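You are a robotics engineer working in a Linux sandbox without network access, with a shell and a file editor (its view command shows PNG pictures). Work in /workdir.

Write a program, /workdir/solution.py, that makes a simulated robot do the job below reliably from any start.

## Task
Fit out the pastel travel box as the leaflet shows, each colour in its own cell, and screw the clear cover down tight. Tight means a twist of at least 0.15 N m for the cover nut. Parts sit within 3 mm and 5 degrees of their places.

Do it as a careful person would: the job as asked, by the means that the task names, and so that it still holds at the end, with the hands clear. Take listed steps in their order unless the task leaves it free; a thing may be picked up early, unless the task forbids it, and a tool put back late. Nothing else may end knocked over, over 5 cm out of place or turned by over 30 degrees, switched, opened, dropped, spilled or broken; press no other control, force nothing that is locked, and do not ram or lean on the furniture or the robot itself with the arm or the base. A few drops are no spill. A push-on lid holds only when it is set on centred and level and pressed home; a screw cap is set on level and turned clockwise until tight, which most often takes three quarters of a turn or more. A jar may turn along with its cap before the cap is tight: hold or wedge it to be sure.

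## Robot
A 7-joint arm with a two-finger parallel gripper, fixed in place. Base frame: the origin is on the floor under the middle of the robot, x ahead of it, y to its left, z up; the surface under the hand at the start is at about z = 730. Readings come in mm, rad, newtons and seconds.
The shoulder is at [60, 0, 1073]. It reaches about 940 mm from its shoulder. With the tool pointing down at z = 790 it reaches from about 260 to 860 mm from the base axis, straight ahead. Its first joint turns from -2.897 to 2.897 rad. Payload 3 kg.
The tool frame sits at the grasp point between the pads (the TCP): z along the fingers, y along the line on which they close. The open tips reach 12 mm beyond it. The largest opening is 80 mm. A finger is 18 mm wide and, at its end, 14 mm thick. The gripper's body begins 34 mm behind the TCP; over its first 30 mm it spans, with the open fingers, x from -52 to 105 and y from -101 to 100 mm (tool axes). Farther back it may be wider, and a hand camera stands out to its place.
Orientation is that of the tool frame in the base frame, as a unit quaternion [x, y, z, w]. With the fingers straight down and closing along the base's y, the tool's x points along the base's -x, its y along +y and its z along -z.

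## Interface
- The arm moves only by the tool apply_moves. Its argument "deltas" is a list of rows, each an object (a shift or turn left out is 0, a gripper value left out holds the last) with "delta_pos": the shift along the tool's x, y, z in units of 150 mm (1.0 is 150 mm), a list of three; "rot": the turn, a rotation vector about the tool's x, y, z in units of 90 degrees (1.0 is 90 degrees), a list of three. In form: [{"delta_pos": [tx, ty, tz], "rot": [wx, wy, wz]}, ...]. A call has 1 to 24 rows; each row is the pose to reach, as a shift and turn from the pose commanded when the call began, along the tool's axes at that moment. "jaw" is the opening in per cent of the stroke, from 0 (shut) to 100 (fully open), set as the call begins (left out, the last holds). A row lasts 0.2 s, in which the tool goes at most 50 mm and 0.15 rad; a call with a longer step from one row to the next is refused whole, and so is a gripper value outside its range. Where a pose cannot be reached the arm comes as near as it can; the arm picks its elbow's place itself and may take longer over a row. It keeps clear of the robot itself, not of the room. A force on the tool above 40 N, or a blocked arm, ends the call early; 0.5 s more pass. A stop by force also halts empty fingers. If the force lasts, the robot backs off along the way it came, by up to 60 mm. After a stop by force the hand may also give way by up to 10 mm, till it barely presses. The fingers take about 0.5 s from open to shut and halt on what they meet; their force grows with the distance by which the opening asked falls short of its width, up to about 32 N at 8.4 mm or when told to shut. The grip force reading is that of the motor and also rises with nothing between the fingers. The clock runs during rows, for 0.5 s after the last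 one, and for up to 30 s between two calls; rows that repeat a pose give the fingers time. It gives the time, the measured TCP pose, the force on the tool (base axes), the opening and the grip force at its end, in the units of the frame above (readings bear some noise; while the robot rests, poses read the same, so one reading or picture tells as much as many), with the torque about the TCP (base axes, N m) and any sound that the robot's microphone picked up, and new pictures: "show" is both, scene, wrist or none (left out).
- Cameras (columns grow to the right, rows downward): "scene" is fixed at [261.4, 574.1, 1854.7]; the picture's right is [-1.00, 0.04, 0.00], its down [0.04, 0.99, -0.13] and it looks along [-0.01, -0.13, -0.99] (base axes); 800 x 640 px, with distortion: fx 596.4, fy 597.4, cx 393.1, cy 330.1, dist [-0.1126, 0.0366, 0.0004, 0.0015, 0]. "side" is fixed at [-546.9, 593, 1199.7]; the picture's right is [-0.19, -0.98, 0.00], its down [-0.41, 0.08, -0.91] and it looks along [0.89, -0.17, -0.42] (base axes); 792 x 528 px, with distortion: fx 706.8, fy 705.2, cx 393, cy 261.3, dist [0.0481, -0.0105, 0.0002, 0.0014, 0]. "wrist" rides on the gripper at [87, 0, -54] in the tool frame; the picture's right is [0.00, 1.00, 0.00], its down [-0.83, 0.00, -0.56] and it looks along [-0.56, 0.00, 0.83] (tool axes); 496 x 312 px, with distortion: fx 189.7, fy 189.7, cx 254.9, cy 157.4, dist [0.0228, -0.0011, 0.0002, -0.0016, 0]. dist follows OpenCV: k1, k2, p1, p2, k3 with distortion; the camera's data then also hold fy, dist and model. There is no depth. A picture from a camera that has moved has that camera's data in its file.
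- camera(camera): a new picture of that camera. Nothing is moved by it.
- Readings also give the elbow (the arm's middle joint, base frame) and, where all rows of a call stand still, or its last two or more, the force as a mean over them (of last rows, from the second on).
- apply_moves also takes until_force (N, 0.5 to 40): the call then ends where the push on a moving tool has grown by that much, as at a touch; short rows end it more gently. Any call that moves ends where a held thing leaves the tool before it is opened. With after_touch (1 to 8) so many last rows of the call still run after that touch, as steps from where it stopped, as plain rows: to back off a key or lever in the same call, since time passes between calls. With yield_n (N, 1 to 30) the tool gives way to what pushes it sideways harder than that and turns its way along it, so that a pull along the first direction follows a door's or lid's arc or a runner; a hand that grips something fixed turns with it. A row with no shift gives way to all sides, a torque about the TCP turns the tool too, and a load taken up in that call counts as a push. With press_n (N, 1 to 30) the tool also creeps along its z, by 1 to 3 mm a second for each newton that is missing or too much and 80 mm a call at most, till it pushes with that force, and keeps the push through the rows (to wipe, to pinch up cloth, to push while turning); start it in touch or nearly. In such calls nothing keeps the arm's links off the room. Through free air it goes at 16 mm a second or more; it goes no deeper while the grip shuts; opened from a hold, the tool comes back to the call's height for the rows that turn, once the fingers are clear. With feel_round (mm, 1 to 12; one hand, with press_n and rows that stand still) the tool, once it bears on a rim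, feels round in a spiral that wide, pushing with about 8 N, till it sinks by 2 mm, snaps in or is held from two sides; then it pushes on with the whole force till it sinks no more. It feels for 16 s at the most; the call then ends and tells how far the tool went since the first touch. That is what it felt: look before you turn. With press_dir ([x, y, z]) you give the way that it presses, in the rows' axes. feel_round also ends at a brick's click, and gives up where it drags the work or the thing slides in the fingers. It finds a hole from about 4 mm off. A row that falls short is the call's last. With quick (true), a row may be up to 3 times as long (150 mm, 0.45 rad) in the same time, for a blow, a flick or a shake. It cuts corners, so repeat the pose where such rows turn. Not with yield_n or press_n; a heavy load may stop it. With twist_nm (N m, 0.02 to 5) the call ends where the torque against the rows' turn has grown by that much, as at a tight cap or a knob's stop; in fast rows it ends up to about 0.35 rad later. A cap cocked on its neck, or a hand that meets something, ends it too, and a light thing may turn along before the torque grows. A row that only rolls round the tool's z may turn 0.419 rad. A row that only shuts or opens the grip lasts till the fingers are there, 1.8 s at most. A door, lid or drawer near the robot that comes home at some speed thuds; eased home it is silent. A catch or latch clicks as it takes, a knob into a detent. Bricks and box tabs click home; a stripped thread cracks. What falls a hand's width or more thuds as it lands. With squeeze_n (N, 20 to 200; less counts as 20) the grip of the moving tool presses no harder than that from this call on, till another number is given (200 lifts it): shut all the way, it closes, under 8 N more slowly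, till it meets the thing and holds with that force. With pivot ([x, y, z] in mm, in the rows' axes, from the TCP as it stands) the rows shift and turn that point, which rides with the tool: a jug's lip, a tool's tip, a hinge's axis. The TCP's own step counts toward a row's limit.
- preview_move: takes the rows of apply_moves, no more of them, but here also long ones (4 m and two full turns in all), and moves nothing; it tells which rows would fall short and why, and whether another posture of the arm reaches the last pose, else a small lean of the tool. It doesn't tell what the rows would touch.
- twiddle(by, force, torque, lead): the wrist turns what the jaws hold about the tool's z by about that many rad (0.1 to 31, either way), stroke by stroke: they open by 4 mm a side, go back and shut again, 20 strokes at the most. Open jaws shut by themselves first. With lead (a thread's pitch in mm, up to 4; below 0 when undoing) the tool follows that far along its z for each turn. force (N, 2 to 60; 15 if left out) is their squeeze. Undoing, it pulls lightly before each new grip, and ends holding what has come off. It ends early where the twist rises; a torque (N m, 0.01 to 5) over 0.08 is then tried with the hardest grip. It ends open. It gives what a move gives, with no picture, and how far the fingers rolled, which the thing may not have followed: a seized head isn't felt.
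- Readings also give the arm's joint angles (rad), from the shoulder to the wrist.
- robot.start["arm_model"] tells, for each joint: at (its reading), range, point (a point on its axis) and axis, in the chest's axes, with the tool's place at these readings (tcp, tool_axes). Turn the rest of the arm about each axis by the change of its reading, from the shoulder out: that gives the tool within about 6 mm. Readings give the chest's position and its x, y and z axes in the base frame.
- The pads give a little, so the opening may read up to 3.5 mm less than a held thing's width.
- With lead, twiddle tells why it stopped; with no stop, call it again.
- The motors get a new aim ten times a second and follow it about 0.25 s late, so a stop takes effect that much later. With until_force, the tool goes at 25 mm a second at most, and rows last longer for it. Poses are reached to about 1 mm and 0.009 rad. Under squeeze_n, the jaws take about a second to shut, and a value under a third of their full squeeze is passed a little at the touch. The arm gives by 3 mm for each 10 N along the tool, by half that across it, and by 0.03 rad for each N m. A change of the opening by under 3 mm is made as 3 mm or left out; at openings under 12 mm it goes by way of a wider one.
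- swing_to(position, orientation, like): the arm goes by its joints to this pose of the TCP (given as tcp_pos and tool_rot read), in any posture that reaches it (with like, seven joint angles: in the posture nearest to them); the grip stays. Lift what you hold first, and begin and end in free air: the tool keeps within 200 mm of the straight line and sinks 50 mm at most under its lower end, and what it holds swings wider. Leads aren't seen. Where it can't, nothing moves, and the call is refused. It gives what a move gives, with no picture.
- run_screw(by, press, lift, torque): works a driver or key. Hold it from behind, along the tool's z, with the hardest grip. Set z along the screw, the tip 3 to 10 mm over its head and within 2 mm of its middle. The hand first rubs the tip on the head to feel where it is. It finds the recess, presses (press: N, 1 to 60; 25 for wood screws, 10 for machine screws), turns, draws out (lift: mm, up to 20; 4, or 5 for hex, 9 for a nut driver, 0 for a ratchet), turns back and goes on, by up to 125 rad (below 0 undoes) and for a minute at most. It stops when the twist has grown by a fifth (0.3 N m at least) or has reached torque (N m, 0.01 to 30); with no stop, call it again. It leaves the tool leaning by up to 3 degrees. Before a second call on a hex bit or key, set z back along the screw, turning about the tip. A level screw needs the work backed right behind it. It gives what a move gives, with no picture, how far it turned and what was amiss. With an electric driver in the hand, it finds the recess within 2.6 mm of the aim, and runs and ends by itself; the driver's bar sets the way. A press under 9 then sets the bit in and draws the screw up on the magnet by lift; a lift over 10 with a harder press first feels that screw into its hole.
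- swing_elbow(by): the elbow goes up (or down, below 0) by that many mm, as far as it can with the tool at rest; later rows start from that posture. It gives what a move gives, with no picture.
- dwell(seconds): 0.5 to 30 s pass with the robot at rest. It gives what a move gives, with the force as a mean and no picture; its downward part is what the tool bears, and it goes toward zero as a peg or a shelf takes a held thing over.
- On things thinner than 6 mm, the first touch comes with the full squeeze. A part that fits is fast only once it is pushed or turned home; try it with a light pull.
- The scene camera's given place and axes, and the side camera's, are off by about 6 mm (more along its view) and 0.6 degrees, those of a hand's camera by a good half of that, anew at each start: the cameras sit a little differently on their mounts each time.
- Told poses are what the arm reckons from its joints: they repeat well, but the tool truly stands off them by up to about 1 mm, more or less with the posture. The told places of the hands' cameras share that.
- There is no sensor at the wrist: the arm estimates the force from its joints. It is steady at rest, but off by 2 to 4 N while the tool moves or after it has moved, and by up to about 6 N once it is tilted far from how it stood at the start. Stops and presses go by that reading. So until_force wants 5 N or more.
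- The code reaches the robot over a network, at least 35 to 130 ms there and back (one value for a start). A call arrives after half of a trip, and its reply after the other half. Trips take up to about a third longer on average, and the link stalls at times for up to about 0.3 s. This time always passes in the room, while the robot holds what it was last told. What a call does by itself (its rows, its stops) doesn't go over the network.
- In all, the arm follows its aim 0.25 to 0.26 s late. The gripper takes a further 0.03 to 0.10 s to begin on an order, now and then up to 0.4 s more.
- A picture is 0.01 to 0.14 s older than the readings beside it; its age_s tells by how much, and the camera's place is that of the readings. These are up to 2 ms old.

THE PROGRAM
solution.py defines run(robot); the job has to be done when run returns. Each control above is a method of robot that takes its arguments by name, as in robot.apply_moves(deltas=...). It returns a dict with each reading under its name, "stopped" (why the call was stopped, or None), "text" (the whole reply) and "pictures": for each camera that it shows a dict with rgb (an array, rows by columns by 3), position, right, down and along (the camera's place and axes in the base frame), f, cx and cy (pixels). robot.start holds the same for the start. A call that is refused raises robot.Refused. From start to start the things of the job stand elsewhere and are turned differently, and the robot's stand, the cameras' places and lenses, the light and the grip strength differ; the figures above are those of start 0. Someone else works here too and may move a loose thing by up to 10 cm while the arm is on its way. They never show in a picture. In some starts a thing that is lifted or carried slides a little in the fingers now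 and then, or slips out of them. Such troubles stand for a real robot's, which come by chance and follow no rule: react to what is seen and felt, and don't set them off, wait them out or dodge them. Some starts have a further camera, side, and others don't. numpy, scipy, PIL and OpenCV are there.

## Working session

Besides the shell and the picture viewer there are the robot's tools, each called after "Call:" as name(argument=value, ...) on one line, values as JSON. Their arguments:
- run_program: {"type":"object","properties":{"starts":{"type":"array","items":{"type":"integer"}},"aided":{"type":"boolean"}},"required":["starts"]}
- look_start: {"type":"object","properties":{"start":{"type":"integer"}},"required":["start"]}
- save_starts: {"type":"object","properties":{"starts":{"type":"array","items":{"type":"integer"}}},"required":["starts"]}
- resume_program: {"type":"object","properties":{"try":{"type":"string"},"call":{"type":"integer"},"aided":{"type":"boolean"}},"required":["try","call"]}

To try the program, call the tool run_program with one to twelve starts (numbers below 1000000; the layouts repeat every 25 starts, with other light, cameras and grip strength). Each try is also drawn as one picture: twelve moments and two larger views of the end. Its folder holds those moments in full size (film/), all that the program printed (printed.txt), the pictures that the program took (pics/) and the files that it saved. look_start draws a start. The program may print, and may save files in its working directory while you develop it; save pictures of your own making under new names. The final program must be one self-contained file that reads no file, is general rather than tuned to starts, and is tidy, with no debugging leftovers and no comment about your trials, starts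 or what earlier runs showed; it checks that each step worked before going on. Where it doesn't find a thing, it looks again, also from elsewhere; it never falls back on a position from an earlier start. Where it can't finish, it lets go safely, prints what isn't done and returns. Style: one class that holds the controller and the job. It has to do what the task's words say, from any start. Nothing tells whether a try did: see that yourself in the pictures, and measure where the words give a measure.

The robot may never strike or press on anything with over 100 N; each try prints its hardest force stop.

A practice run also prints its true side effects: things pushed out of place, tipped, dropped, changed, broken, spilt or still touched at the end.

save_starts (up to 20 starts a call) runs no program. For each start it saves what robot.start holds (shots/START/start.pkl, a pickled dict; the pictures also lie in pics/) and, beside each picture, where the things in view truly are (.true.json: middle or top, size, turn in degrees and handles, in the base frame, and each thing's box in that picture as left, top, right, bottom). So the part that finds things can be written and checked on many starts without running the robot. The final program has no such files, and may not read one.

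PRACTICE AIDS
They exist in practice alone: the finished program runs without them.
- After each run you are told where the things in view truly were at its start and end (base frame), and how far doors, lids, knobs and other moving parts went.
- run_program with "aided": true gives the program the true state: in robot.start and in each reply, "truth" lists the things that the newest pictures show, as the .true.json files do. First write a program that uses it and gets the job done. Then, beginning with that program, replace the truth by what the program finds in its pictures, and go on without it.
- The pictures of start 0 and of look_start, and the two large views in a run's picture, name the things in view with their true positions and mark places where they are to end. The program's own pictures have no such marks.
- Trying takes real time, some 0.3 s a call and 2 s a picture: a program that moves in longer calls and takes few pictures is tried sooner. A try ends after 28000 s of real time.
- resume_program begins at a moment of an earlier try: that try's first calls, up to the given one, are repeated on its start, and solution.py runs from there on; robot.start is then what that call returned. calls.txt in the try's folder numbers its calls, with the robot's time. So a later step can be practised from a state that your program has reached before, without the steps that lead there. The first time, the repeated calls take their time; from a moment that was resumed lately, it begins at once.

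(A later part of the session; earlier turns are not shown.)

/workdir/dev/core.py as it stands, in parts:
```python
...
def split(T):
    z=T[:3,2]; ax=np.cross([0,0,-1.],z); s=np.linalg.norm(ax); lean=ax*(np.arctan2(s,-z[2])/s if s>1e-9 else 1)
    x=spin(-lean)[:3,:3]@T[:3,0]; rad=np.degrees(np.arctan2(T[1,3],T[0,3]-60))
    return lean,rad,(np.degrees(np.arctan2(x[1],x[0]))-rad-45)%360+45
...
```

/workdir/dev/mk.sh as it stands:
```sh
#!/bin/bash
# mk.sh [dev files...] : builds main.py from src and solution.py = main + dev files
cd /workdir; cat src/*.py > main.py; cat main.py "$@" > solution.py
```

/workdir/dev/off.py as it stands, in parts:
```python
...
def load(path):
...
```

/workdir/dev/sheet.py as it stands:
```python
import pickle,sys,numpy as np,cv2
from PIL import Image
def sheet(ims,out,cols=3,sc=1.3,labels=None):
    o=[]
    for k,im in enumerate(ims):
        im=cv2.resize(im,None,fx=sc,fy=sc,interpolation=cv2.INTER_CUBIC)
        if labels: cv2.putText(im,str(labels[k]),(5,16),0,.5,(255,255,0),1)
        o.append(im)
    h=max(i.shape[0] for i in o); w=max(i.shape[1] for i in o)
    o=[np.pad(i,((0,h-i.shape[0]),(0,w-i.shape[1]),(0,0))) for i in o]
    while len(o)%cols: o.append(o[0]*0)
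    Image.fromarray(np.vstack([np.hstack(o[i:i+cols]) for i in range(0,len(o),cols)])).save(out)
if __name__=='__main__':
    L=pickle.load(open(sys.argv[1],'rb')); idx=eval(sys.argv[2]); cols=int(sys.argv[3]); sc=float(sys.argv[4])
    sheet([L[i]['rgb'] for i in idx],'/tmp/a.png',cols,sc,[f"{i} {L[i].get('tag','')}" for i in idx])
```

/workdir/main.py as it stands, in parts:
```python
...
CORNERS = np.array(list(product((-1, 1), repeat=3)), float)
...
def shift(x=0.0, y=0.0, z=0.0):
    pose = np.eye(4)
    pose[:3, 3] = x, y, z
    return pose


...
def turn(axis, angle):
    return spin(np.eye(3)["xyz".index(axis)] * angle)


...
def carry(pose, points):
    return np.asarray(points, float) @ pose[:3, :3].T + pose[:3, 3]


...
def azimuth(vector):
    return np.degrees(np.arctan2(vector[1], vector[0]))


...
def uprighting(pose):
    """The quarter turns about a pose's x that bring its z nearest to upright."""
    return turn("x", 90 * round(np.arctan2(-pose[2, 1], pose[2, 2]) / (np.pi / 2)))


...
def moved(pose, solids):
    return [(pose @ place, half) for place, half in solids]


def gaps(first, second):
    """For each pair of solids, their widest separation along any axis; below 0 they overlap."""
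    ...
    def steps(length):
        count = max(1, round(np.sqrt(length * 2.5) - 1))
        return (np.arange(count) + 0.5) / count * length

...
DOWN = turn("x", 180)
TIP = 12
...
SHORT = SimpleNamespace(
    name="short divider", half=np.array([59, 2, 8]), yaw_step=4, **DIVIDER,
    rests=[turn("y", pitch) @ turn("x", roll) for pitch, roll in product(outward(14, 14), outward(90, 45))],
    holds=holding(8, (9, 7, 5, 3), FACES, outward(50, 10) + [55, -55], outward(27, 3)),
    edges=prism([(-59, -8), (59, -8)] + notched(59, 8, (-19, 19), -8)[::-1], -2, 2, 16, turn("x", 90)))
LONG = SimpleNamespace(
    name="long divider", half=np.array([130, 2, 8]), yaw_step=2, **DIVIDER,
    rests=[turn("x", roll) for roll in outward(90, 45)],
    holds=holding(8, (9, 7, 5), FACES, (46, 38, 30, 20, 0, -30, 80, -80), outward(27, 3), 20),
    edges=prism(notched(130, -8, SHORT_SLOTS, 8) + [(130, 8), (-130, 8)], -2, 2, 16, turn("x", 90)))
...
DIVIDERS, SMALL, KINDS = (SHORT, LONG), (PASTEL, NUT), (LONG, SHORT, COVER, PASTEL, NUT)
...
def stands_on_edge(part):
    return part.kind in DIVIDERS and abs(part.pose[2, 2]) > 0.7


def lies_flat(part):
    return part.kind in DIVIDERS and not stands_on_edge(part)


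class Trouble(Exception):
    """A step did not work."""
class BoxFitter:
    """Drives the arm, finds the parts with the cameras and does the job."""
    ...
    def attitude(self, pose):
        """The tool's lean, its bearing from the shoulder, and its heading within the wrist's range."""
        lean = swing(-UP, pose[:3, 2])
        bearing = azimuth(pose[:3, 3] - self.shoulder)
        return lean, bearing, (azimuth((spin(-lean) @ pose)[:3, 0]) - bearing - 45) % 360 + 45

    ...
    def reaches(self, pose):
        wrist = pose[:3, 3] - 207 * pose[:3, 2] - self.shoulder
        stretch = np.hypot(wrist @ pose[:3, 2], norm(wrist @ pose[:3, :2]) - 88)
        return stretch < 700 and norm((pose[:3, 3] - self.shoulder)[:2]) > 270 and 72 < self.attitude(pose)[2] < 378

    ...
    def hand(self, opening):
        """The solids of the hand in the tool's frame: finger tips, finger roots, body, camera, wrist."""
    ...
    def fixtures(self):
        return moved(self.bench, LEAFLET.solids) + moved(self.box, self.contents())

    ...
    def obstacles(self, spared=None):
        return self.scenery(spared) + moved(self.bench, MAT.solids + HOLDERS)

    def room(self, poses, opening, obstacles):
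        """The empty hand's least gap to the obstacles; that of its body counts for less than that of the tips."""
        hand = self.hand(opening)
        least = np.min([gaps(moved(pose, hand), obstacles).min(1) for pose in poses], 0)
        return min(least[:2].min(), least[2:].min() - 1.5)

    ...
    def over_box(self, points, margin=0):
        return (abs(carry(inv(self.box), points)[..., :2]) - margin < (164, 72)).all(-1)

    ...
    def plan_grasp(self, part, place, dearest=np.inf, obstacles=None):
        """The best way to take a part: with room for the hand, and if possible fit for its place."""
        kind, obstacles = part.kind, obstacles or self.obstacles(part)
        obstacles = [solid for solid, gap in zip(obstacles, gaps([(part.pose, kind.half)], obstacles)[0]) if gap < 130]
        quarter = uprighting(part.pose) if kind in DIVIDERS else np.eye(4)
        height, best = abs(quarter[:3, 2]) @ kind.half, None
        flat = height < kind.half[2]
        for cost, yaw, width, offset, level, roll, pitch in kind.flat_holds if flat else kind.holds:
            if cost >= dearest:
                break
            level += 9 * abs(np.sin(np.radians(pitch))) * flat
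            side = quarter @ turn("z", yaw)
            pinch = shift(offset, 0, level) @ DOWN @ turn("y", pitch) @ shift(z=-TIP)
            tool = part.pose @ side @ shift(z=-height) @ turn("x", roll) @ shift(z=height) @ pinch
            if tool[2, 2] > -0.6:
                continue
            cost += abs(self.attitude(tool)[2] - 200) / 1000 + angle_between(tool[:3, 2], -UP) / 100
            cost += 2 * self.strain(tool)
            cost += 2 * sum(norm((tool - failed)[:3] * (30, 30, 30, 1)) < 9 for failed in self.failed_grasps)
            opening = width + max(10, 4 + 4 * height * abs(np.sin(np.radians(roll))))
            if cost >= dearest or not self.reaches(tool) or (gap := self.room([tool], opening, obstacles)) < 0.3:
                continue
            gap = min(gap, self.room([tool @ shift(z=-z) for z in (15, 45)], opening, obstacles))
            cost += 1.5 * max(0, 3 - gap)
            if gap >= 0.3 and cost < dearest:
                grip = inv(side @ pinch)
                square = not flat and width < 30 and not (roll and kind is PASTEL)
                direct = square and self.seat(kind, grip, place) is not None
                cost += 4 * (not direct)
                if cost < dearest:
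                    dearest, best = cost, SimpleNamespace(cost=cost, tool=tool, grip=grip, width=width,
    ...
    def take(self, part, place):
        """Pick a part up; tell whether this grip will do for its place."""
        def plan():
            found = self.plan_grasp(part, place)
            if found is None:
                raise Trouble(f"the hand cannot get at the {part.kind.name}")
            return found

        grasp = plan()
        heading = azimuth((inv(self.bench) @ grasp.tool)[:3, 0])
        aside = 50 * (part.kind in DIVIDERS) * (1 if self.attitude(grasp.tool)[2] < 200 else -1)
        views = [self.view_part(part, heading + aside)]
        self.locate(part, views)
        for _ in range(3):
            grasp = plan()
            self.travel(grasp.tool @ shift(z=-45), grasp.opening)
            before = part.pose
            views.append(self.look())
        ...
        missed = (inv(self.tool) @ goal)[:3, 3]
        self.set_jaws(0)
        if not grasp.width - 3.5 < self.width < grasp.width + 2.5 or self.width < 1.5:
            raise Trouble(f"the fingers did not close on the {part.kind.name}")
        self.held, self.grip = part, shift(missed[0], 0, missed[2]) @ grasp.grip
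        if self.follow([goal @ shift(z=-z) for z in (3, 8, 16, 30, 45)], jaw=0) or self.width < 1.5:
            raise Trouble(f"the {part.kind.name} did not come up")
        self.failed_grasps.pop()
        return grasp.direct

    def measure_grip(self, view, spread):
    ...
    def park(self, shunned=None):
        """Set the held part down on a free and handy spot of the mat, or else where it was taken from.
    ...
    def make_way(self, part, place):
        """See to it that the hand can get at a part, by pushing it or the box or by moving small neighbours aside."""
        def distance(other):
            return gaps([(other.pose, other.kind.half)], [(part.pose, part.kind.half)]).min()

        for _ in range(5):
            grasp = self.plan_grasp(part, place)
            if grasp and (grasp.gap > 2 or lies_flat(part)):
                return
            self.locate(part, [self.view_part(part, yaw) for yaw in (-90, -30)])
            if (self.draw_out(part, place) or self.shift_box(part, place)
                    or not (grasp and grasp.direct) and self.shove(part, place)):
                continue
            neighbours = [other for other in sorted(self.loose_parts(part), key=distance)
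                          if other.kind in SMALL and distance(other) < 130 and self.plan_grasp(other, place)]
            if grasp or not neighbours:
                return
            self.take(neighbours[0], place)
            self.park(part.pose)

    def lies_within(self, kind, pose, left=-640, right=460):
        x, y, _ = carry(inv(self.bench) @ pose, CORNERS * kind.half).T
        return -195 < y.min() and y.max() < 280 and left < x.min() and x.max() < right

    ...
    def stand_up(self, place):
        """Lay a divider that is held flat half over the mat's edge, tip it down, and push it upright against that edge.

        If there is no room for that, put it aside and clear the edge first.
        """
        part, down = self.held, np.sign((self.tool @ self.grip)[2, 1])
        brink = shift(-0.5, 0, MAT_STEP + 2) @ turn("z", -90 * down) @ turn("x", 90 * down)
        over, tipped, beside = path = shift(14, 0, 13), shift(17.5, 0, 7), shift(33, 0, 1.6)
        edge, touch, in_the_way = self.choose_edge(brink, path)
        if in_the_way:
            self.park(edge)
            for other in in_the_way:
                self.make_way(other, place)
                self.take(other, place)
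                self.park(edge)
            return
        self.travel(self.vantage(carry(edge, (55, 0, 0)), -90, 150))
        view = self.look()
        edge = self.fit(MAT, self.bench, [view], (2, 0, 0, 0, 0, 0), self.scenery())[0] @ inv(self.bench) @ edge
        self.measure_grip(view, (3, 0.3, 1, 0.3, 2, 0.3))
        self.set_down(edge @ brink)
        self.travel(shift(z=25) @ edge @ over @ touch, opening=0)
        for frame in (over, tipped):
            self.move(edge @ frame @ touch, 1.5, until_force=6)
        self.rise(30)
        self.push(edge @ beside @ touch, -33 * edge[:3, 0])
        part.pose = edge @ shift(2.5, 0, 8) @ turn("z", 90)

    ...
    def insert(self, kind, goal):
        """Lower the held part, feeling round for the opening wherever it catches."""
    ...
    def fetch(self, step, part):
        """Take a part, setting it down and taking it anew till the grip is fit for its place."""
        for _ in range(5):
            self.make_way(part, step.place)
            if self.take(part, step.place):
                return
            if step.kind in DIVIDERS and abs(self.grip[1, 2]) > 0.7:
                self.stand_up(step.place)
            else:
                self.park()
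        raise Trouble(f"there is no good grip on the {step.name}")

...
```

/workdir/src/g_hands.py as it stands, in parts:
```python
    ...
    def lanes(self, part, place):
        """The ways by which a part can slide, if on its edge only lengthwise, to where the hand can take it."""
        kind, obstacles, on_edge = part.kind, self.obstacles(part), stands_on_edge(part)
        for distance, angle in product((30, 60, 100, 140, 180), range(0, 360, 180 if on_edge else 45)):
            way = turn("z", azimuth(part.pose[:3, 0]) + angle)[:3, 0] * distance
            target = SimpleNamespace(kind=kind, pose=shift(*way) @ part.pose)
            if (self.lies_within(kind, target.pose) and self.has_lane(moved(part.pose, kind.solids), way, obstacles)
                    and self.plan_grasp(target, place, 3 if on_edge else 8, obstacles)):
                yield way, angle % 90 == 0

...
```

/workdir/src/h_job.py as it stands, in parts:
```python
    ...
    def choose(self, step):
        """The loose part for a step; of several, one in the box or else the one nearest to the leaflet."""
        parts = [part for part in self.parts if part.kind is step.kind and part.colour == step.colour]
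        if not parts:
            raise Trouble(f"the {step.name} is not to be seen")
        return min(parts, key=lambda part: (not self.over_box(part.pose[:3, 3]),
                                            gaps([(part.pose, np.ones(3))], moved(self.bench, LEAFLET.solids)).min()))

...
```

View /workdir/runs/081_start4113/film.png

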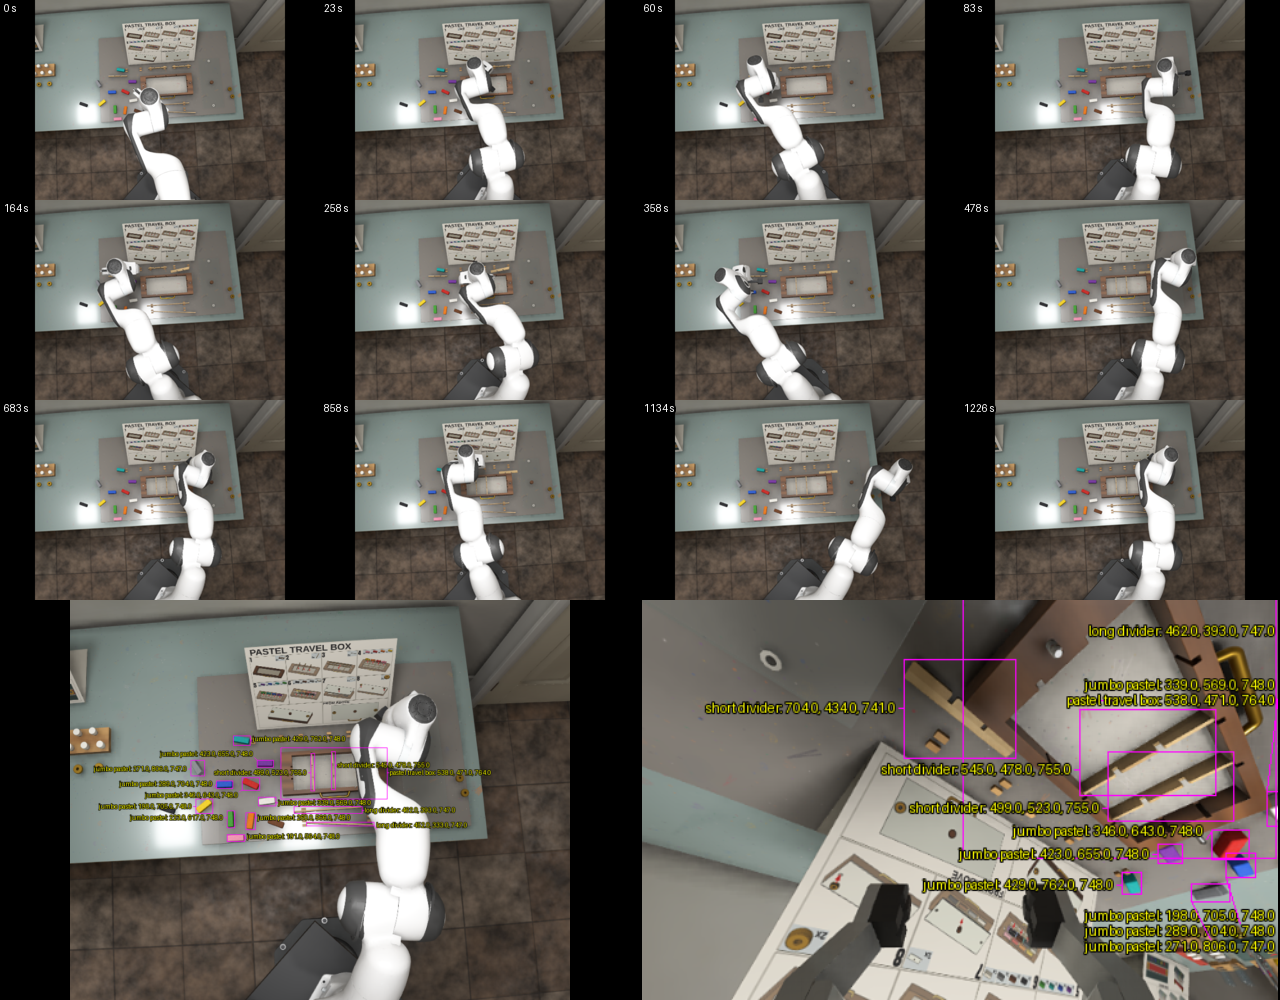

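```bash
cd /workdir && cat dev/off.py; cat dev/st.py; cat > /tmp/a.py <<'EOF'
import sys,pickle; sys.path.insert(0,'/workdir'); sys.path.insert(0,'/workdir/dev')
from main import *
np.set_printoptions(precision=1,suppress=True,linewidth=200)
S=pickle.load(open('/workdir/runs/081_start4113/states.pkl','rb'))[4]; L=pickle.load(open('/workdir/runs/081_start4113/log.pkl','rb'))
s=BoxFitter(SimpleNamespace(start=L['start']))
s.box,s.bench,s.aim=S['box'],S['bench'],S['aim']
for t,d in zip(s.steps,S['done']): t.done=d
s.parts=[SimpleNamespace(kind=[k for k in KINDS if k.name==n][0],colour=c,pose=np.array(p),quality=q) for n,c,p,q in S['parts']]
p=[p for p in s.parts if p.kind is SHORT][0]; p.pose=s.bench@shift(144.3,79.5,2.1)@turn('z',.7)@turn('x',90)
ob=s.obstacles(p); quarter=uprighting(p.pose); height=2; R=[]
for cost,yaw,width,offset,level,roll,pitch in SHORT.flat_holds:
    level += 9 * abs(np.sin(np.radians(pitch)))
    side = quarter @ turn("z", yaw); pinch = shift(offset, 0, level) @ DOWN @ turn("y", pitch) @ shift(z=-TIP)
    tool = p.pose @ side @ shift(z=-height) @ turn("x", roll) @ shift(z=height) @ pinch
    g=gaps(moved(tool,s.hand(26)),ob); g[2:]-=1.5; i,j=np.unravel_index(g.argmin(),g.shape)
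    if s.reaches(tool): R.append((round(g.min(),1),i,j,yaw,offset,round(level,1),roll,pitch,round(s.attitude(tool)[2])))
for r in sorted(R,reverse=True)[:14]: print(*r)
print(len(ob),len(s.fixtures()))
EOF
python /tmp/a.py
```

```text
import sys,pickle,json,glob,time; sys.path.insert(0,'/workdir'); sys.path.insert(0,'/workdir/dev')
from main import *
from sheet import sheet
np.set_printoptions(precision=1,suppress=True,linewidth=200)
KN={k.name:k for k in KINDS}
def load(path):
    if not path.startswith('/'): path='/workdir/runs/'+path
    D=pickle.load(open(path+'/log.pkl','rb')); f=BoxFitter(SimpleNamespace(start=D['start'])); f.path=path
    f.box,f.bench,f.lens=D['box'],D['bench'],D['lens']; V=[]; f.aim=f.tool
    if 'leaflet' in D: f.bench=D['leaflet']@shift(19.3,-152.6)
    for i,l in enumerate(D['log']):
        f.tool=l['tool']; f.width=l['width']; v=f.view_of(l,l['cam']=='wrist'); v.tag=l['tag']; v.truth=l['truth']; v.n=i; v.rgb=l['rgb']; v.l=l; V.append(v)
    f.D=D
    if 'white' in D: f.white=D['white']
    else: w=np.median(f.colours(V[2:12],f.box@shift(z=9),(110,35)),0); f.white=w/w.mean()
    return f,V
def state(f,i):
    S=pickle.load(open(f.path+'/states.pkl','rb'))[i]; f.box,f.aim=S['box'],S['aim']
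    for t,d in zip(f.steps,S['done']): t.done=d
    f.parts=[SimpleNamespace(kind=KN[n],colour=c,pose=p,quality=q) for n,c,p,q in S['parts']]
def at(f,v):
    f.tool=f.aim=v.l['tool']; f.width=v.l['width']; f.box=v.l['box']; f.grip=v.l['grip']; f.held=v.l['held'] and SimpleNamespace(kind=KN[v.l['held']],colour=None)
    for t,d in zip(f.steps,v.l['done']): t.done=d
def truths(V):
    T=[]
    for v in V:
        for t in v.truth or []:
            if not any(u['name']==t['name'] and norm(np.subtract(u['centre'],t['centre']))<8 for u in T): T.append(t)
    return T
def fmt(L): return f"[{L[0,3]:.1f} {L[1,3]:.1f} {L[2,3]:.1f} | {azimuth(L[:3,0]):.1f} p{np.degrees(np.arcsin(np.clip(L[2,0],-1,1))):.1f} r{np.degrees(np.arctan2(L[2,1],abs(L[2,2]))):.1f}]"
def loc(s,T): return fmt(inv(s.bench)@T)
def draw(f,v,items,sc=2):
    im=cv2.resize(v.rgb,None,fx=sc,fy=sc,interpolation=cv2.INTER_CUBIC)
    for kind,pose in items:
        e=kind.edges; c=inv(pose)@f.eye(v); fa=(np.einsum("nfk,nk->nf", e[:, 4:], c[:3, 3] - e[:, 0]) > 0).any(1)
        px,ok=f.sight(v,carry(pose,e[:,0]))
        for p in px[ok&fa]: cv2.circle(im,tuple(np.round(((p+.5)*sc-.5)*16).astype(int)),10,(0,255,0),-1,cv2.LINE_AA,4)
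    return im
RUNS={int(p.split('start')[1]):p for p in sorted(glob.glob('/workdir/runs/009_*')+glob.glob('/workdir/runs/010_*'))}
# st.py run index -> prints STATE=... for a resume
import sys,pickle,numpy as np
S=pickle.load(open('/workdir/runs/'+sys.argv[1]+'/states.pkl','rb'))[int(sys.argv[2])]
def c(x):
    if isinstance(x,np.ndarray): return x.tolist()
    if isinstance(x,(list,tuple)): return [c(y) for y in x]
    if isinstance(x,np.generic): return x.item()
    return x
print('\nSTATE=',{k:c(v) for k,v in S.items()}); print('call',S['call'],'done',sum(S['done']),file=sys.stderr)
-0.3 1 30 180 -30 -1.0 -3 0 104
-0.3 1 30 180 -40 0.6 -3 -10 105
-0.3 1 30 180 -40 -1.0 -3 0 105
-0.3 1 30 180 -50 0.6 -3 -10 105
-0.3 1 30 180 -50 -1.0 -3 0 106
-0.3 0 30 0 50 0.6 3 10 285
-0.3 0 30 0 50 -1.0 3 0 286
-0.3 0 30 0 40 0.6 3 10 285
-0.3 0 30 0 40 -1.0 3 0 285
-0.3 0 30 0 30 -1.0 3 0 284
-1.2 5 0 0 50 2.1 3 20 285
-1.7 1 30 180 -30 0.6 -6 10 105
-1.7 1 30 180 -30 -1.0 -6 0 104
-1.7 1 30 180 -40 0.6 -6 10 106
42 12
```

```bash
cd /workdir && python - <<'EOF'
def rep(p,a,b):
    t=open(p).read(); assert t.count(a)==1,(p,a); open(p,'w').write(t.replace(a,b))
p='src/g_hands.py'
rep(p,'''        """Pick a part up; tell whether this grip will do for its place."""
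        def plan():
            found = self.plan_grasp(part, place)
            if found is None:
                raise Trouble(f"the hand cannot get at the {part.kind.name}")
            return found

        grasp = plan()
''','''        """Pick a part up; give the grasp, or None where a closer look shows that there is no room for one."""
        grasp = self.plan_grasp(part, place)
        if grasp is None:
            raise Trouble(f"the hand cannot get at the {part.kind.name}")
''')
rep(p,'''            grasp = plan()
            self.travel(''','''            grasp = self.plan_grasp(part, place)
            if grasp is None:
                return None
            self.travel(''')
rep(p,'''        return grasp.direct
''','''        return grasp
''')
rep(p,'''            self.take(neighbours[0], place)
            self.park(part.pose)
''','''            if self.take(neighbours[0], place):
                self.park(part.pose)
''')
rep(p,'''                self.take(other, place)
                self.park(edge)
''','''                if self.take(other, place):
                    self.park(edge)
''')
rep(p,'''        """The best way to take a part: with room for the hand, and if possible fit for its place."""
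''','''        """The best way to take a part: with room for the hand, and if possible fit for its place.

        For a divider that lies flat, the finger tips may just touch the ground.
        """
''')
rep(p,'''            if cost >= dearest or not self.reaches(tool) or (gap := self.room([tool], opening, obstacles)) < 0.3:
                continue
''','''            if cost >= dearest or not self.reaches(tool):
                continue
            gap = self.room([shift(z=0.9 * flat) @ tool], opening, obstacles)
            if gap < 0.3:
                continue
''')
rep('src/h_job.py','''            if self.take(part, step.place):
                return
            if step.kind''','''            grasp = self.take(part, step.place)
            if grasp is None:
                continue
            if grasp.direct:
                return
            if step.kind''')
EOF
dev/mk.sh; cat > dev/mc.py <<'EOF'
# Monte Carlo of the planning for a dropped divider, with perfect execution
import sys,pickle,glob,time; sys.path.insert(0,'/workdir')
from main import *
from multiprocessing import Pool
KN={k.name:k for k in KINDS}
class M(BoxFitter):
    def travel(s,g,opening=None): s.aim=g
    def look(s,*a): return None
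    def locate(s,p,v): pass
    def regain_box(s): pass
    def drag(s,a,*b): s.acts.append('drag'); s.aim=shift(z=30)@b[-1]
    def push(s,a,way,*o): s.acts.append('box' if o else 'push'); s.aim=shift(z=30)@a; return norm(way)
    def draw_out(s,p,pl):
        r=super().draw_out(p,pl)
        if r: s.acts[-1]='draw'; x=(inv(s.box)@p.pose)[0,3]; p.pose=s.box@shift(-np.sign(x)*s.random.uniform(0,8),s.random.uniform(-1,2))@inv(s.box)@p.pose
        return r
    def take(s,p,pl):
        g=s.plan_grasp(p,pl)
        if not g: raise Trouble('no grasp')
        s.acts.append('take'); s.held,s.grip=p,g.grip; s.tool=s.aim=shift(z=45)@g.tool; s.width=g.width; return g
    def set_down(s,pose): s.held.pose=pose; s.held=s.grip=None
def one(a):
    run,seed=a; rng=np.random.default_rng(seed)
    S=pickle.load(open(run+'/states.pkl','rb'))[0]; s=M(SimpleNamespace(start=STARTS[run])); s.acts=[]; s.random=rng
    s.box,s.bench,s.aim=S['box'],S['bench'],S['aim']
    s.parts=[SimpleNamespace(kind=KN[n],colour=c,pose=np.array(p),quality=q) for n,c,p,q in S['parts']]
    kind=SHORT if seed%3 else LONG
    for t in s.steps[:(rng.integers(3) if kind is SHORT else 3)]: t.done=True
    if kind is LONG: s.parts=[p for p in s.parts if p.kind is not SHORT]
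    c=[p for p in s.parts if p.kind is kind]; p=c[rng.integers(len(c))]; st=[t for t in s.steps if not t.done][0]
    home=inv(s.bench)@p.pose; ob=s.obstacles(p); ob=[o for o in ob if o[1][0]<400]
    for _ in range(300):
        t=rng.uniform(0,.5); xy=home[:2,3]*(1-t)+rng.normal(size=2)*12
        pose=s.bench@shift(*xy,2.05)@turn('z',azimuth(home[:3,0])+rng.normal()*12)@turn('x',rng.choice([90,-90]))
        if gaps([(pose,kind.half)],ob).min()>0 and s.lies_within(kind,pose,-420,420): break
    else: return None
    p.pose=pose; L=inv(s.bench)@pose; t0=time.time()
    try:
        s.make_way(p,st.place); g=s.take(p,st.place); r='ok %.1f'%g.gap
    except Trouble as t: r='FAIL '+str(t)
    return run.split('start')[1],seed,kind.name,L[:2,3].round(),round(azimuth(L[:3,0])),s.acts,r,round(time.time()-t0)
RUNS=sorted(glob.glob('/workdir/runs/08[01]_*'))
STARTS={r:pickle.load(open(r+'/log.pkl','rb'))['start'] for r in RUNS}
if __name__=='__main__':
    n=int(sys.argv[1]); R=[r for r in Pool(6).map(one,[(RUNS[i%len(RUNS)],i//len(RUNS)+7*i) for i in range(n)],1) if r]
    for r in R:
        if 'FAIL' in r[6] or len(r[5])>3: print(*r)
    import collections; print(len(R),sum('FAIL' in r[6] for r in R),collections.Counter((r[2],*r[5]) for r in R))
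EOF
nproc; OMP_NUM_THREADS=1 timeout 500 python dev/mc.py 144
```

```text
2
```

```bash
cd /workdir && python - <<'EOF'
t=open('dev/mc.py').read(); i=t.index("    n=int(sys.argv[1])")
t=t[:i]+'''    a,b=map(int,sys.argv[1:3])
    for r in Pool(2).imap_unordered(one,[(RUNS[i%len(RUNS)],i//len(RUNS)+7*i) for i in range(a,b)],1):
        if r: print(*r,flush=True)
'''
open('dev/mc.py','w').write(t)
EOF
OMP_NUM_THREADS=1 timeout 240 python dev/mc.py 0 48
```

```text
201 7 short divider [-138.   78.] 0 ['take'] ok 0.5 5
202 14 short divider [52. 85.] -1 ['draw', 'take'] ok 1.5 11
203 21 long divider [-118.  -85.] 167 ['take'] ok 1.9 5
204 28 short divider [-380.  119.] 107 ['take'] ok 1.9 3
205 35 short divider [-223.   99.] 48 ['take'] ok 1.9 5
206 42 long divider [  3. -86.] 3 ['box', 'take'] ok 1.9 16
207 49 short divider [-9. 95.] 9 ['draw', 'take'] ok 2.2 12
208 56 short divider [-115.   91.] -8 ['draw', 'take'] ok 2.2 11
209 63 long divider [ -1. -86.] -4 ['box', 'take'] ok 1.9 16
210 70 short divider [106.  94.] -4 ['draw', 'take'] ok 2.9 7
211 77 short divider [-30.  82.] -1 ['draw', 'take'] ok 2.9 8
12320 84 long divider [ 29. -88.] 4 ['box', 'take'] ok 0.5 15
200 0 long divider [  0. -96.] 2 ['take', 'take', 'take', 'take', 'take'] FAIL no grasp 118
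2719 91 short divider [-24.  90.] -3 ['draw', 'take'] ok 2.5 9
31416 98 short divider [47. 78.] -2 ['draw', 'take'] ok 2.8 11
4422 112 short divider [-22.  96.] 6 ['draw', 'take'] ok 1.5 8
5515 119 short divider [-53.  96.] -2 ['draw', 'take'] ok 1.7 9
60018 126 long divider [  7. -97.] 1 ['box', 'take'] ok 1.9 14
7312 133 short divider [-247.  145.] 148 ['take', 'take', 'take'] FAIL no grasp 38
77721 140 short divider [-242.   73.] 160 ['take'] ok 1.9 3
8117 147 long divider [ 17. -87.] -1 ['box', 'take'] ok 1.9 14
9014 154 short divider [82. 83.] 5 [] FAIL no grasp 14
```

```bash
cd /workdir && python - <<'EOF'
def rep(p,a,b):
    t=open(p).read(); assert t.count(a)==1,(p,a); open(p,'w').write(t.replace(a,b))
rep('src/h_job.py','''        """The loose part for a step; of several, one in the box or else the one nearest to the leaflet."""
''','''        """The loose part for a step; of several, first one in the box, last one that lies flat, else the hindmost."""
''')
rep('src/h_job.py','''        return min(parts, key=lambda part: (not self.over_box(part.pose[:3, 3]),
''','''        return min(parts, key=lambda part: (not self.over_box(part.pose[:3, 3]), lies_flat(part),
''')
rep('dev/mc.py','''    for t in s.steps[:(rng.integers(3) if kind is SHORT else 3)]: t.done=True
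''','''    for t in s.steps[:(2 if kind is SHORT else 4)]: t.done=True
''')
rep('dev/mc.py','''    p.pose=pose; L=''','''    s.parts=[q for q in s.parts if q is p or q.kind is not kind]
    if len(a)>2: p.pose=pose; return s,p,st
    p.pose=pose; L=''')
rep('dev/mc.py','run,seed=a;','run,seed=a[:2];')
EOF
dev/mk.sh; cat > dev/mcv.py <<'EOF'
import sys; sys.path.insert(0,'/workdir/dev')
from mc import *
def pic(run,seed):
    s,p,st=one((glob.glob('/workdir/runs/08[01]_start'+run)[0],seed,1)); im=np.full((520,1100,3),255,np.uint8)
    for sol,c in [(o,(0,0,0)) for o in s.obstacles(p) if o[1][0]<430]+[((p.pose,p.kind.half),(0,0,255))]:
        q=carry(inv(s.bench)@sol[0],CORNERS*sol[1])[:,:2]*(1,-1)+(600,310)
        cv2.polylines(im,[cv2.convexHull(np.int32(q))],True,c)
    return im
cv2.imwrite('/tmp/r.png',np.vstack([pic(*(lambda r,s:(r,int(s)))(*a.split(':'))) for a in sys.argv[1:]]))
EOF
(OMP_NUM_THREADS=1 timeout 400 python dev/mc.py 0 96 > /tmp/mc1.txt &) ; sleep 300; cat /tmp/mc1.txt
```

```text
201 7 short divider [59. 83.] -6 ['draw', 'take'] ok 2.9 11
200 0 long divider [  0. -96.] 2 ['box', 'take'] ok 1.9 12
202 14 short divider [-159.   89.] 4 ['take'] ok 0.5 5
203 21 long divider [-118.  -85.] 167 ['take'] ok 1.9 6
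205 35 short divider [-363.  125.] 65 ['take'] ok 1.9 3
204 28 short divider [87. 84.] 5 ['draw', 'take'] ok 2.9 13
206 42 long divider [  3. -86.] 3 ['box', 'take'] ok 1.9 15
207 49 short divider [96. 98.] -1 ['draw', 'take'] ok 1.4 12
208 56 short divider [79. 84.] 3 ['draw', 'take'] ok 2.9 13
209 63 long divider [ -1. -86.] -4 ['box', 'take'] ok 1.9 16
210 70 short divider [86. 91.] 9 ['draw', 'take'] ok 2.9 10
211 77 short divider [-116.   87.] -1 ['draw', 'take'] ok 1.5 12
12320 84 long divider [ 29. -88.] 4 ['box', 'take'] ok 1.9 17
2719 91 short divider [-190.   88.] 172 ['draw', 'take'] ok 2.2 8
31416 98 short divider [-35.  87.] -2 ['draw', 'take'] ok 2.9 12
4422 112 short divider [-47.  91.] -4 ['draw', 'take'] ok 1.5 11
5515 119 short divider [59. 84.] 1 ['draw', 'take'] ok 2.9 12
60018 126 long divider [  7. -97.] 1 ['box', 'take'] ok 1.9 14
7312 133 short divider [-24.  81.] -4 ['draw', 'take'] ok 2.9 12
77721 140 short divider [-54.  94.] -3 ['draw', 'take'] ok 1.5 13
8117 147 long divider [ 17. -87.] -1 ['box', 'take'] ok 1.9 17
9014 154 short divider [19. 90.] 0 ['draw', 'take'] ok 2.9 11
9923 161 short divider [-17.  91.] 0 ['draw', 'take'] ok 1.5 11
200 169 short divider [-248.   76.] 174 ['take'] ok 1.9 4
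201 176 short divider [-270.  137.] 93 ['take'] ok 1.9 4
202 183 long divider [ -7. -85.] 2 ['box', 'take'] ok 1.5 17
4113 105 long divider [ -1. -84.] -2 ['take', 'take', 'take', 'take', 'take'] FAIL no grasp 138
204 197 short divider [-264.   66.] 109 ['take'] ok 1.9 3
203 190 short divider [-11.  92.] -12 ['draw', 'take'] ok 2.6 9
206 211 short divider [-332.  148.] 146 ['take'] ok 1.9 2
207 218 short divider [-26.  84.] 3 ['draw', 'take'] ok 2.2 10
208 225 long divider [ 39. -90.] 5 ['box', 'take'] ok 1.9 11
209 232 short divider [105.  80.] 2 ['draw', 'take'] ok 2.9 12
210 239 short divider [-277.  106.] 140 ['take'] ok 1.9 3
211 246 long divider [  1. -94.] -3 ['box', 'take'] ok 1.7 14
12320 253 short divider [-354.  157.] 60 ['take'] ok 1.9 2
2719 260 short divider [-263.   99.] 166 ['take'] ok 1.9 3
```

```bash
cd /workdir && cat /tmp/mc1.txt | tail -n +38; python - <<'EOF'
def rep(p,a,b):
    t=open(p).read(); assert t.count(a)==1,(p,a); open(p,'w').write(t.replace(a,b))
p='src/g_hands.py'
rep(p,'''        kind, obstacles, on_edge = part.kind, self.obstacles(part), stands_on_edge(part)
''','''        kind, obstacles, on_edge = part.kind, self.obstacles(part), stands_on_edge(part)
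        dearest = 3 if on_edge else 10 if lies_flat(part) else 8
''')
rep(p,"self.plan_grasp(target, place, 3 if on_edge else 8, obstacles)","self.plan_grasp(target, place, dearest, obstacles)")
EOF
pkill -f dev/mc.py; dev/mk.sh; cat > /tmp/b.py <<'EOF'
import sys; sys.path.insert(0,'/workdir/dev')
from mc import *
for a in sys.argv[1:]:
    r,sd=a.split(':'); print(*one((glob.glob('/workdir/runs/08[01]_start'+r)[0],int(sd))))
EOF
python /tmp/b.py 4113:105; python dev/mcv.py 4113:105
```

```text
31416 267 long divider [ 12. -89.] -3 ['box', 'take'] ok 1.9 18
4113 274 short divider [79. 99.] 5 ['draw', 'take'] ok 1.5 7
4113 105 long divider [ -1. -84.] -2 ['push', 'take'] ok 1.9 22
```

View /tmp/r.png

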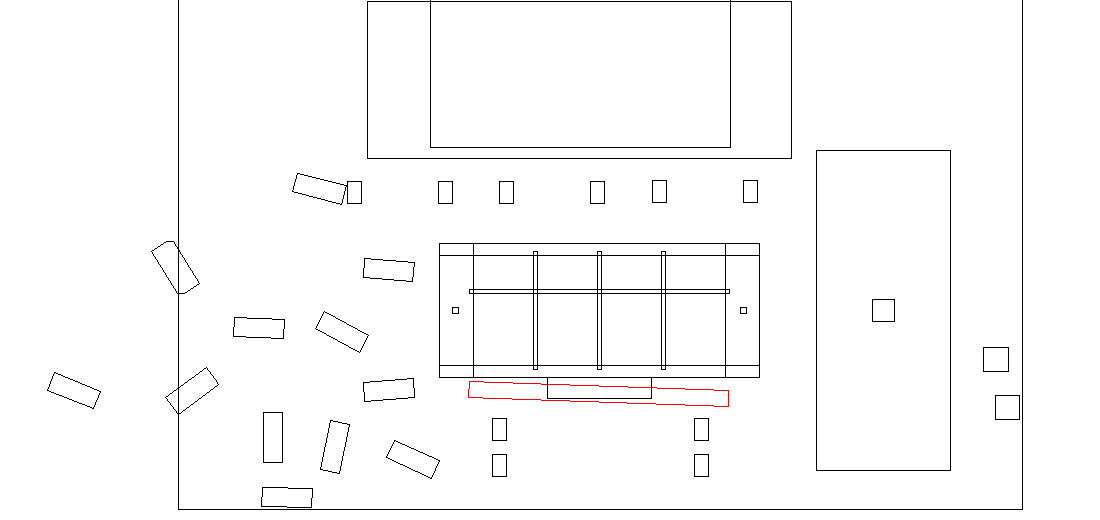

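```bash
cd /workdir && f() { grep -v "^ *[0-9]* *[0-9.]*      [a-z]" runs/081_start$1/dbg.txt | awk "/== $2 /{p=1} /== $3 /{p=0} p" | cut -c1-150 | head -$4; echo; }; f 7312 3 4 34; f 12320 2 3 22; f 77721 18 19 32
```

```text
 153  282.6  == 3 long divider real 803
 155  284.8    locate [47]  [-0.0 -118.8 8.1 | 0.1 p0.0 r0.0] 0.65
 157  287.3    locate [47, 48]  [-0.5 -119.2 8.3 | 0.1 p-0.0 r0.0] 0.52
 161  292.6    take [46.0 -118.8 19.1 | 0.1 p0.0 r-0.0 v] gap 7.1 cost 0.1 direct True t 0.0 w 3.0 [-46.7 0.0 10.6 | 0.0 p0.0 r-0.0 v]
 163  294.2    box [49] [-0.5 -0.4 0.0 | -0.0 p0.0 r0.0] 0.63 0.65 
 163  294.2    grip 49 [-47.0 -0.1 10.6 | 0.1 p-0.0 r-0.0 v] 0.36 0.45 0.4
 165  295.6    box [50] [-0.3 -0.0 0.0 | -0.0 p0.0 r0.0] 0.54 0.51 
 165  295.6    grip 50 [-46.7 -0.1 10.7 | 0.1 p-0.2 r0.0 v] 0.39 0.45 0.5
 166  296.5    goal [46.8 19.0 27.6 | 0.1 p-0.2 r-0.0 v] off [0.2 -0.0 -24.9 | -0.1 p-0.3 r0.0]
 167  298.7    STOP [47.3 19.2 32.0 | 0.2 p0.0 r0.0 v] F [0.2 1.5 2.1] w 3.0 stopped in row 8: the force on the tool changed by as much as was asked; 
 169  304.9    STOP [46.6 19.2 31.9 | 0.2 p-0.0 r-0.1 v] F [-0.1  1.2  1.5] w 3.0 stopped in row 2: the force on the tool changed by as much as was as
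 171  311.4    STOP [46.9 19.5 31.8 | 0.3 p0.1 r-0.1 v] F [0.3 0.6 2.1] w 3.0 stopped in row 1: the force on the tool changed by as much as was asked;
 173  317.6    STOP [47.7 19.2 31.5 | 0.2 p-0.1 r-0.1 v] F [0.9 0.6 2.6] w 3.0 stopped in row 2: the force on the tool changed by as much as was asked
 175  323.9    STOP [47.2 19.5 31.3 | 0.1 p-0.0 r-0.1 v] F [-0.3  0.4  1.6] w 3.0 stopped in row 1: the force on the tool changed by as much as was as
 177  330.1    STOP [47.1 18.3 31.1 | 0.3 p-0.0 r-0.1 v] F [-0.1 -1.1  2.8] w 3.0 stopped in row 2: the force on the tool changed by as much as was as
 178  332.3    TROUBLE the long divider does not go in
 178  332.3  == recover
 182  337.7  box [51] [0.7 -0.6 0.0 | 0.4 p0.0 r0.0] 0.68 0.68 
 182  337.7  box [51] [0.7 -0.6 0.0 | 0.4 p0.0 r0.0] 0.68 0.68 
 182  337.7  regain 51 [0.7 -0.6 0.0 | 0.4 p0.0 r0.0]
 182  337.7  set down [-320.0 50.0 8.0 | -89.7 p0.0 r0.0]
 185  348.1  STOP [-320.1 6.9 23.1 | -90.3 p-0.1 r0.1 v] F [0.9 0.3 1.7] w 3.0 stopped in row 3: the force on the tool changed by as much as was asked
 191  356.0  box [52] [-0.1 -0.0 0.0 | 0.0 p0.0 r0.0] 0.7 0.7 
 191  356.0  box [52] [-0.1 -0.0 0.0 | 0.0 p0.0 r0.0] 0.7 0.7 
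 191  356.0  regain 52 [-0.1 -0.0 0.0 | 0.0 p0.0 r0.0]
 242  424.8  survey 17 to pic 76
 242  424.8  == 3 long divider real 1015
 244  457.9    locate [77]  [-321.8 50.3 8.9 | 90.5 p0.2 r18.2] 0.71
 246  460.7    locate [77, 78]  [-321.7 49.7 8.7 | 90.4 p0.4 r16.2] 0.62
 250  466.4    take [-319.9 4.2 19.8 | -89.5 p-0.2 r12.2 v] gap 3.6 cost 0.5 direct True t 0.2 w 3.6 [-45.9 0.0 10.5 | 180.0 p0.0 r0.0 v]
 253  471.4    box [79] [0.1 -0.3 0.0 | -0.1 p0.0 r0.0] 0.67 0.7 
 253  471.4    grip 79 [-45.8 -0.2 10.6 | 179.9 p-0.0 r-0.0 v] 0.33 0.43 0.4
 255  472.8    box [80] [-0.1 0.1 0.0 | -0.0 p0.0 r0.0] 0.6 0.69 
 255  472.8    grip 80 [-47.2 -0.0 10.4 | 179.9 p-0.0 r0.0 v] 0.4 0.45 1.4

 141  278.2  == 2 short divider real 879
 144  284.6    locate [44]  [-378.5 152.4 9.2 | 51.2 p0.2 r30.3] 0.52
 146  287.7    locate [44, 45]  [-377.9 151.3 10.6 | 51.3 p-0.3 r30.3] 0.47
 149  292.4    take [-377.8 151.8 20.6 | -128.8 p-0.2 r15.3 v] gap 3.1 cost 1.1 direct True t 0.3 w 0.0 
 149  292.4    TROUBLE the fingers did not close on the short divider
 149  292.4  == recover
 154  299.3  box [46] [0.2 0.1 0.0 | 0.0 p0.0 r0.0] 0.65 0.66 
 154  299.3  box [46] [0.2 0.1 0.0 | 0.0 p0.0 r0.0] 0.65 0.65 
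 154  299.3  regain 46 [0.2 0.1 0.0 | 0.0 p0.0 r0.0]
 203  363.9  survey 18 to pic 70
 203  363.9  == 2 short divider real 1027
 205  397.3    locate [71]  [-382.1 156.8 2.1 | 51.3 p0.0 r-90.0 v] 0.57
 208  402.6    locate [71, 72]  [-382.0 156.6 2.4 | 51.1 p0.1 r-90.0 v] 0.56
 212  408.8    take [-417.8 113.6 15.9 | -127.0 p-30.0 r-3.5 v] gap 1.7 cost 9.9 direct False t 1.3 w 14.8 [-41.5 -0.0 40.5 | 180.0 p30.0 r90.0 v]
 215  416.1    grip 73 [-42.3 0.3 39.4 | 179.9 p29.9 r89.9 v] 0.41 0.45 1.5
 215  416.1    set down [418.7 -51.0 2.0 | 90.0 p0.0 r-90.0]
 225  435.7    push [452.2 -51.0 5.3 | -0.0 p0.0 r0.0 v] [-33.  -0.   0.]
 228  441.1    STOP [433.7 -31.9 6.2 | -0.1 p0.2 r-0.2 v] F [ 0.8  1.  -1.2] w 0.0 stopped in row 8: the force on the tool changed by as much as was a
 230  443.2    pushed 18.9
 232  450.1    locate [74]  [422.6 -50.2 -0.6 | 89.8 p-1.1 r-6.4] 0.57
 234  455.2    locate [74, 75]  [422.0 -51.3 -0.2 | 89.9 p0.0 r-3.1] 0.48
 236  458.8    locate [74, 75, 76]  [421.9 -51.0 -0.3 | 89.1 p0.3 r-2.1] 0.46

 479  631.4  == 18 nut real 1096
 481  640.1    locate [135]  [439.1 39.9 4.5 | -173.4 p84.9 r0.0] 0.5
 483  645.5    locate [135, 136]  [439.2 40.0 4.2 | -173.3 p84.7 r0.0] 0.49
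 487  651.5    take [438.9 39.9 11.0 | -173.4 p-15.1 r-0.0 v] gap 5.4 cost 10.2 direct False t 3.9 w 23.2 [1.6 -0.0 5.9 | 180.0 p-80.0 r0.0]
 487  651.5    set down [220.0 10.0 13.8 | -54.4 p72.0 r-0.0]
 491  666.7    STOP [219.4 9.1 18.6 | -54.5 p-28.1 r-0.1 v] F [ 1.2  2.2 -4.4] w 23.2 stopped in row 5: the force on the tool changed by as much as wa
 495  677.2    locate [137]  [217.6 12.2 13.4 | 124.2 p88.2 r-0.0 v] 0.41
 497  682.3    locate [137, 138]  [217.3 12.1 13.3 | 123.4 p87.7 r0.0 v] 0.44
 501  688.4    take [216.5 13.7 20.0 | -55.8 p1.8 r0.0 v] gap 3.0 cost 9.5 direct False t 3.7 w 23.2 [1.7 -0.0 6.5 | 0.0 p-90.0 r-0.0 v]
 501  688.4    set down [220.0 10.0 14.1 | 55.6 p62.0 r-0.0]
 508  717.5    locate [139]  [220.0 10.0 14.1 | 55.6 p62.0 r-0.0] 0.44
 508  717.5    take [217.8 6.8 20.9 | 55.6 p22.0 r0.0 v] gap 3.0 cost 6.9 direct False t 12.2 w 40.2 
 508  717.5    TROUBLE the nut is not where it was
 508  717.5  == recover
 513  728.5  box [140] [0.1 -0.2 0.0 | 0.0 p0.0 r0.0] 0.62 0.63 
 513  728.5  box [140] [0.1 -0.2 0.0 | 0.0 p0.0 r0.0] 0.62 0.63 
 513  728.5  regain 140 [0.1 -0.2 0.0 | 0.0 p0.0 r0.0]
 562  785.2  survey 2 to pic 164
 562  785.2  == 18 nut real 1378
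 564  819.0    locate [165]  [225.5 19.6 6.9 | 0.0 p-0.0 r0.0] 0.67
 566  820.4    locate [165, 166]  [225.5 19.7 7.3 | -0.0 p-0.0 r-0.0] 0.61
 570  825.5    take [225.5 19.6 15.1 | -100.0 p-0.0 r0.0 v] gap 3.1 cost 0.0 direct True t 0.1 w 25.1 [0.3 0.0 7.6 | -100.0 p-0.0 r0.0 v]
 572  826.9    box [167] [0.0 0.6 0.0 | -0.0 p0.0 r0.0] 0.63 0.61 
 572  826.9    grip 167 [-0.3 0.7 7.0 | -100.0 p-0.5 r-3.0 v] 0.46 0.6 1.8
 574  828.2    box [168] [-0.3 -0.2 0.0 | 0.1 p0.0 r0.0] 0.56 0.53 
 574  828.2    grip 168 [-0.2 0.9 7.3 | -100.0 p-0.5 r-3.0 v] 0.59 0.6 0.4
 575  829.2    goal [145.0 0.0 48.3 | -100.0 p3.0 r-0.0 v] off [0.9 -0.2 -20.0 | 0.2 p-0.0 r0.1]
 576  830.8    STOP [144.8 0.2 54.1 | -100.2 p3.0 r-0.1 v] F [ 1.7  0.7 -0.1] w 25.1 stopped in row 5: the force on the tool changed by as much as was
 582  840.3    box [169] [-0.1 -0.1 0.0 | -0.2 p0.0 r0.0] 0.61 0.56 
 608  864.9    wrench False [143.3 -0.1 55.9 | 68.1 p-0.1 r0.1 v] 31.1 27.3 24.6 24.6 24.6 24.6 24.6 24.6 24.3 24.3 24.3 24.6 24.3 24.3 24.3 24.3 24.3
 632  886.7    wrench False [143.8 -0.5 54.9 | 68.2 p-0.2 r0.2 v] 30.5 26.5 23.5 23.5 23.5 23.5 23.5 23.5 23.5 23.5 23.5 23.5 23.5 23.5 23.5 23.5 23.5
 656  908.5    wrench False [144.3 -0.3 54.3 | 68.2 p0.1 r0.1 v] 30.5 26.5 23.5 23.5 23.5 23.5 23.5 23.5 23.5 23.5 23.5 23.5 23.5 23.5 23.5 23.5 23.5 
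```

```bash
cd /workdir && dev/mk.sh dev/log.py && python -c "import solution" && rm -rf /tmp/src_082 && cp -r src /tmp/src_082
```

```text
(no output)
```

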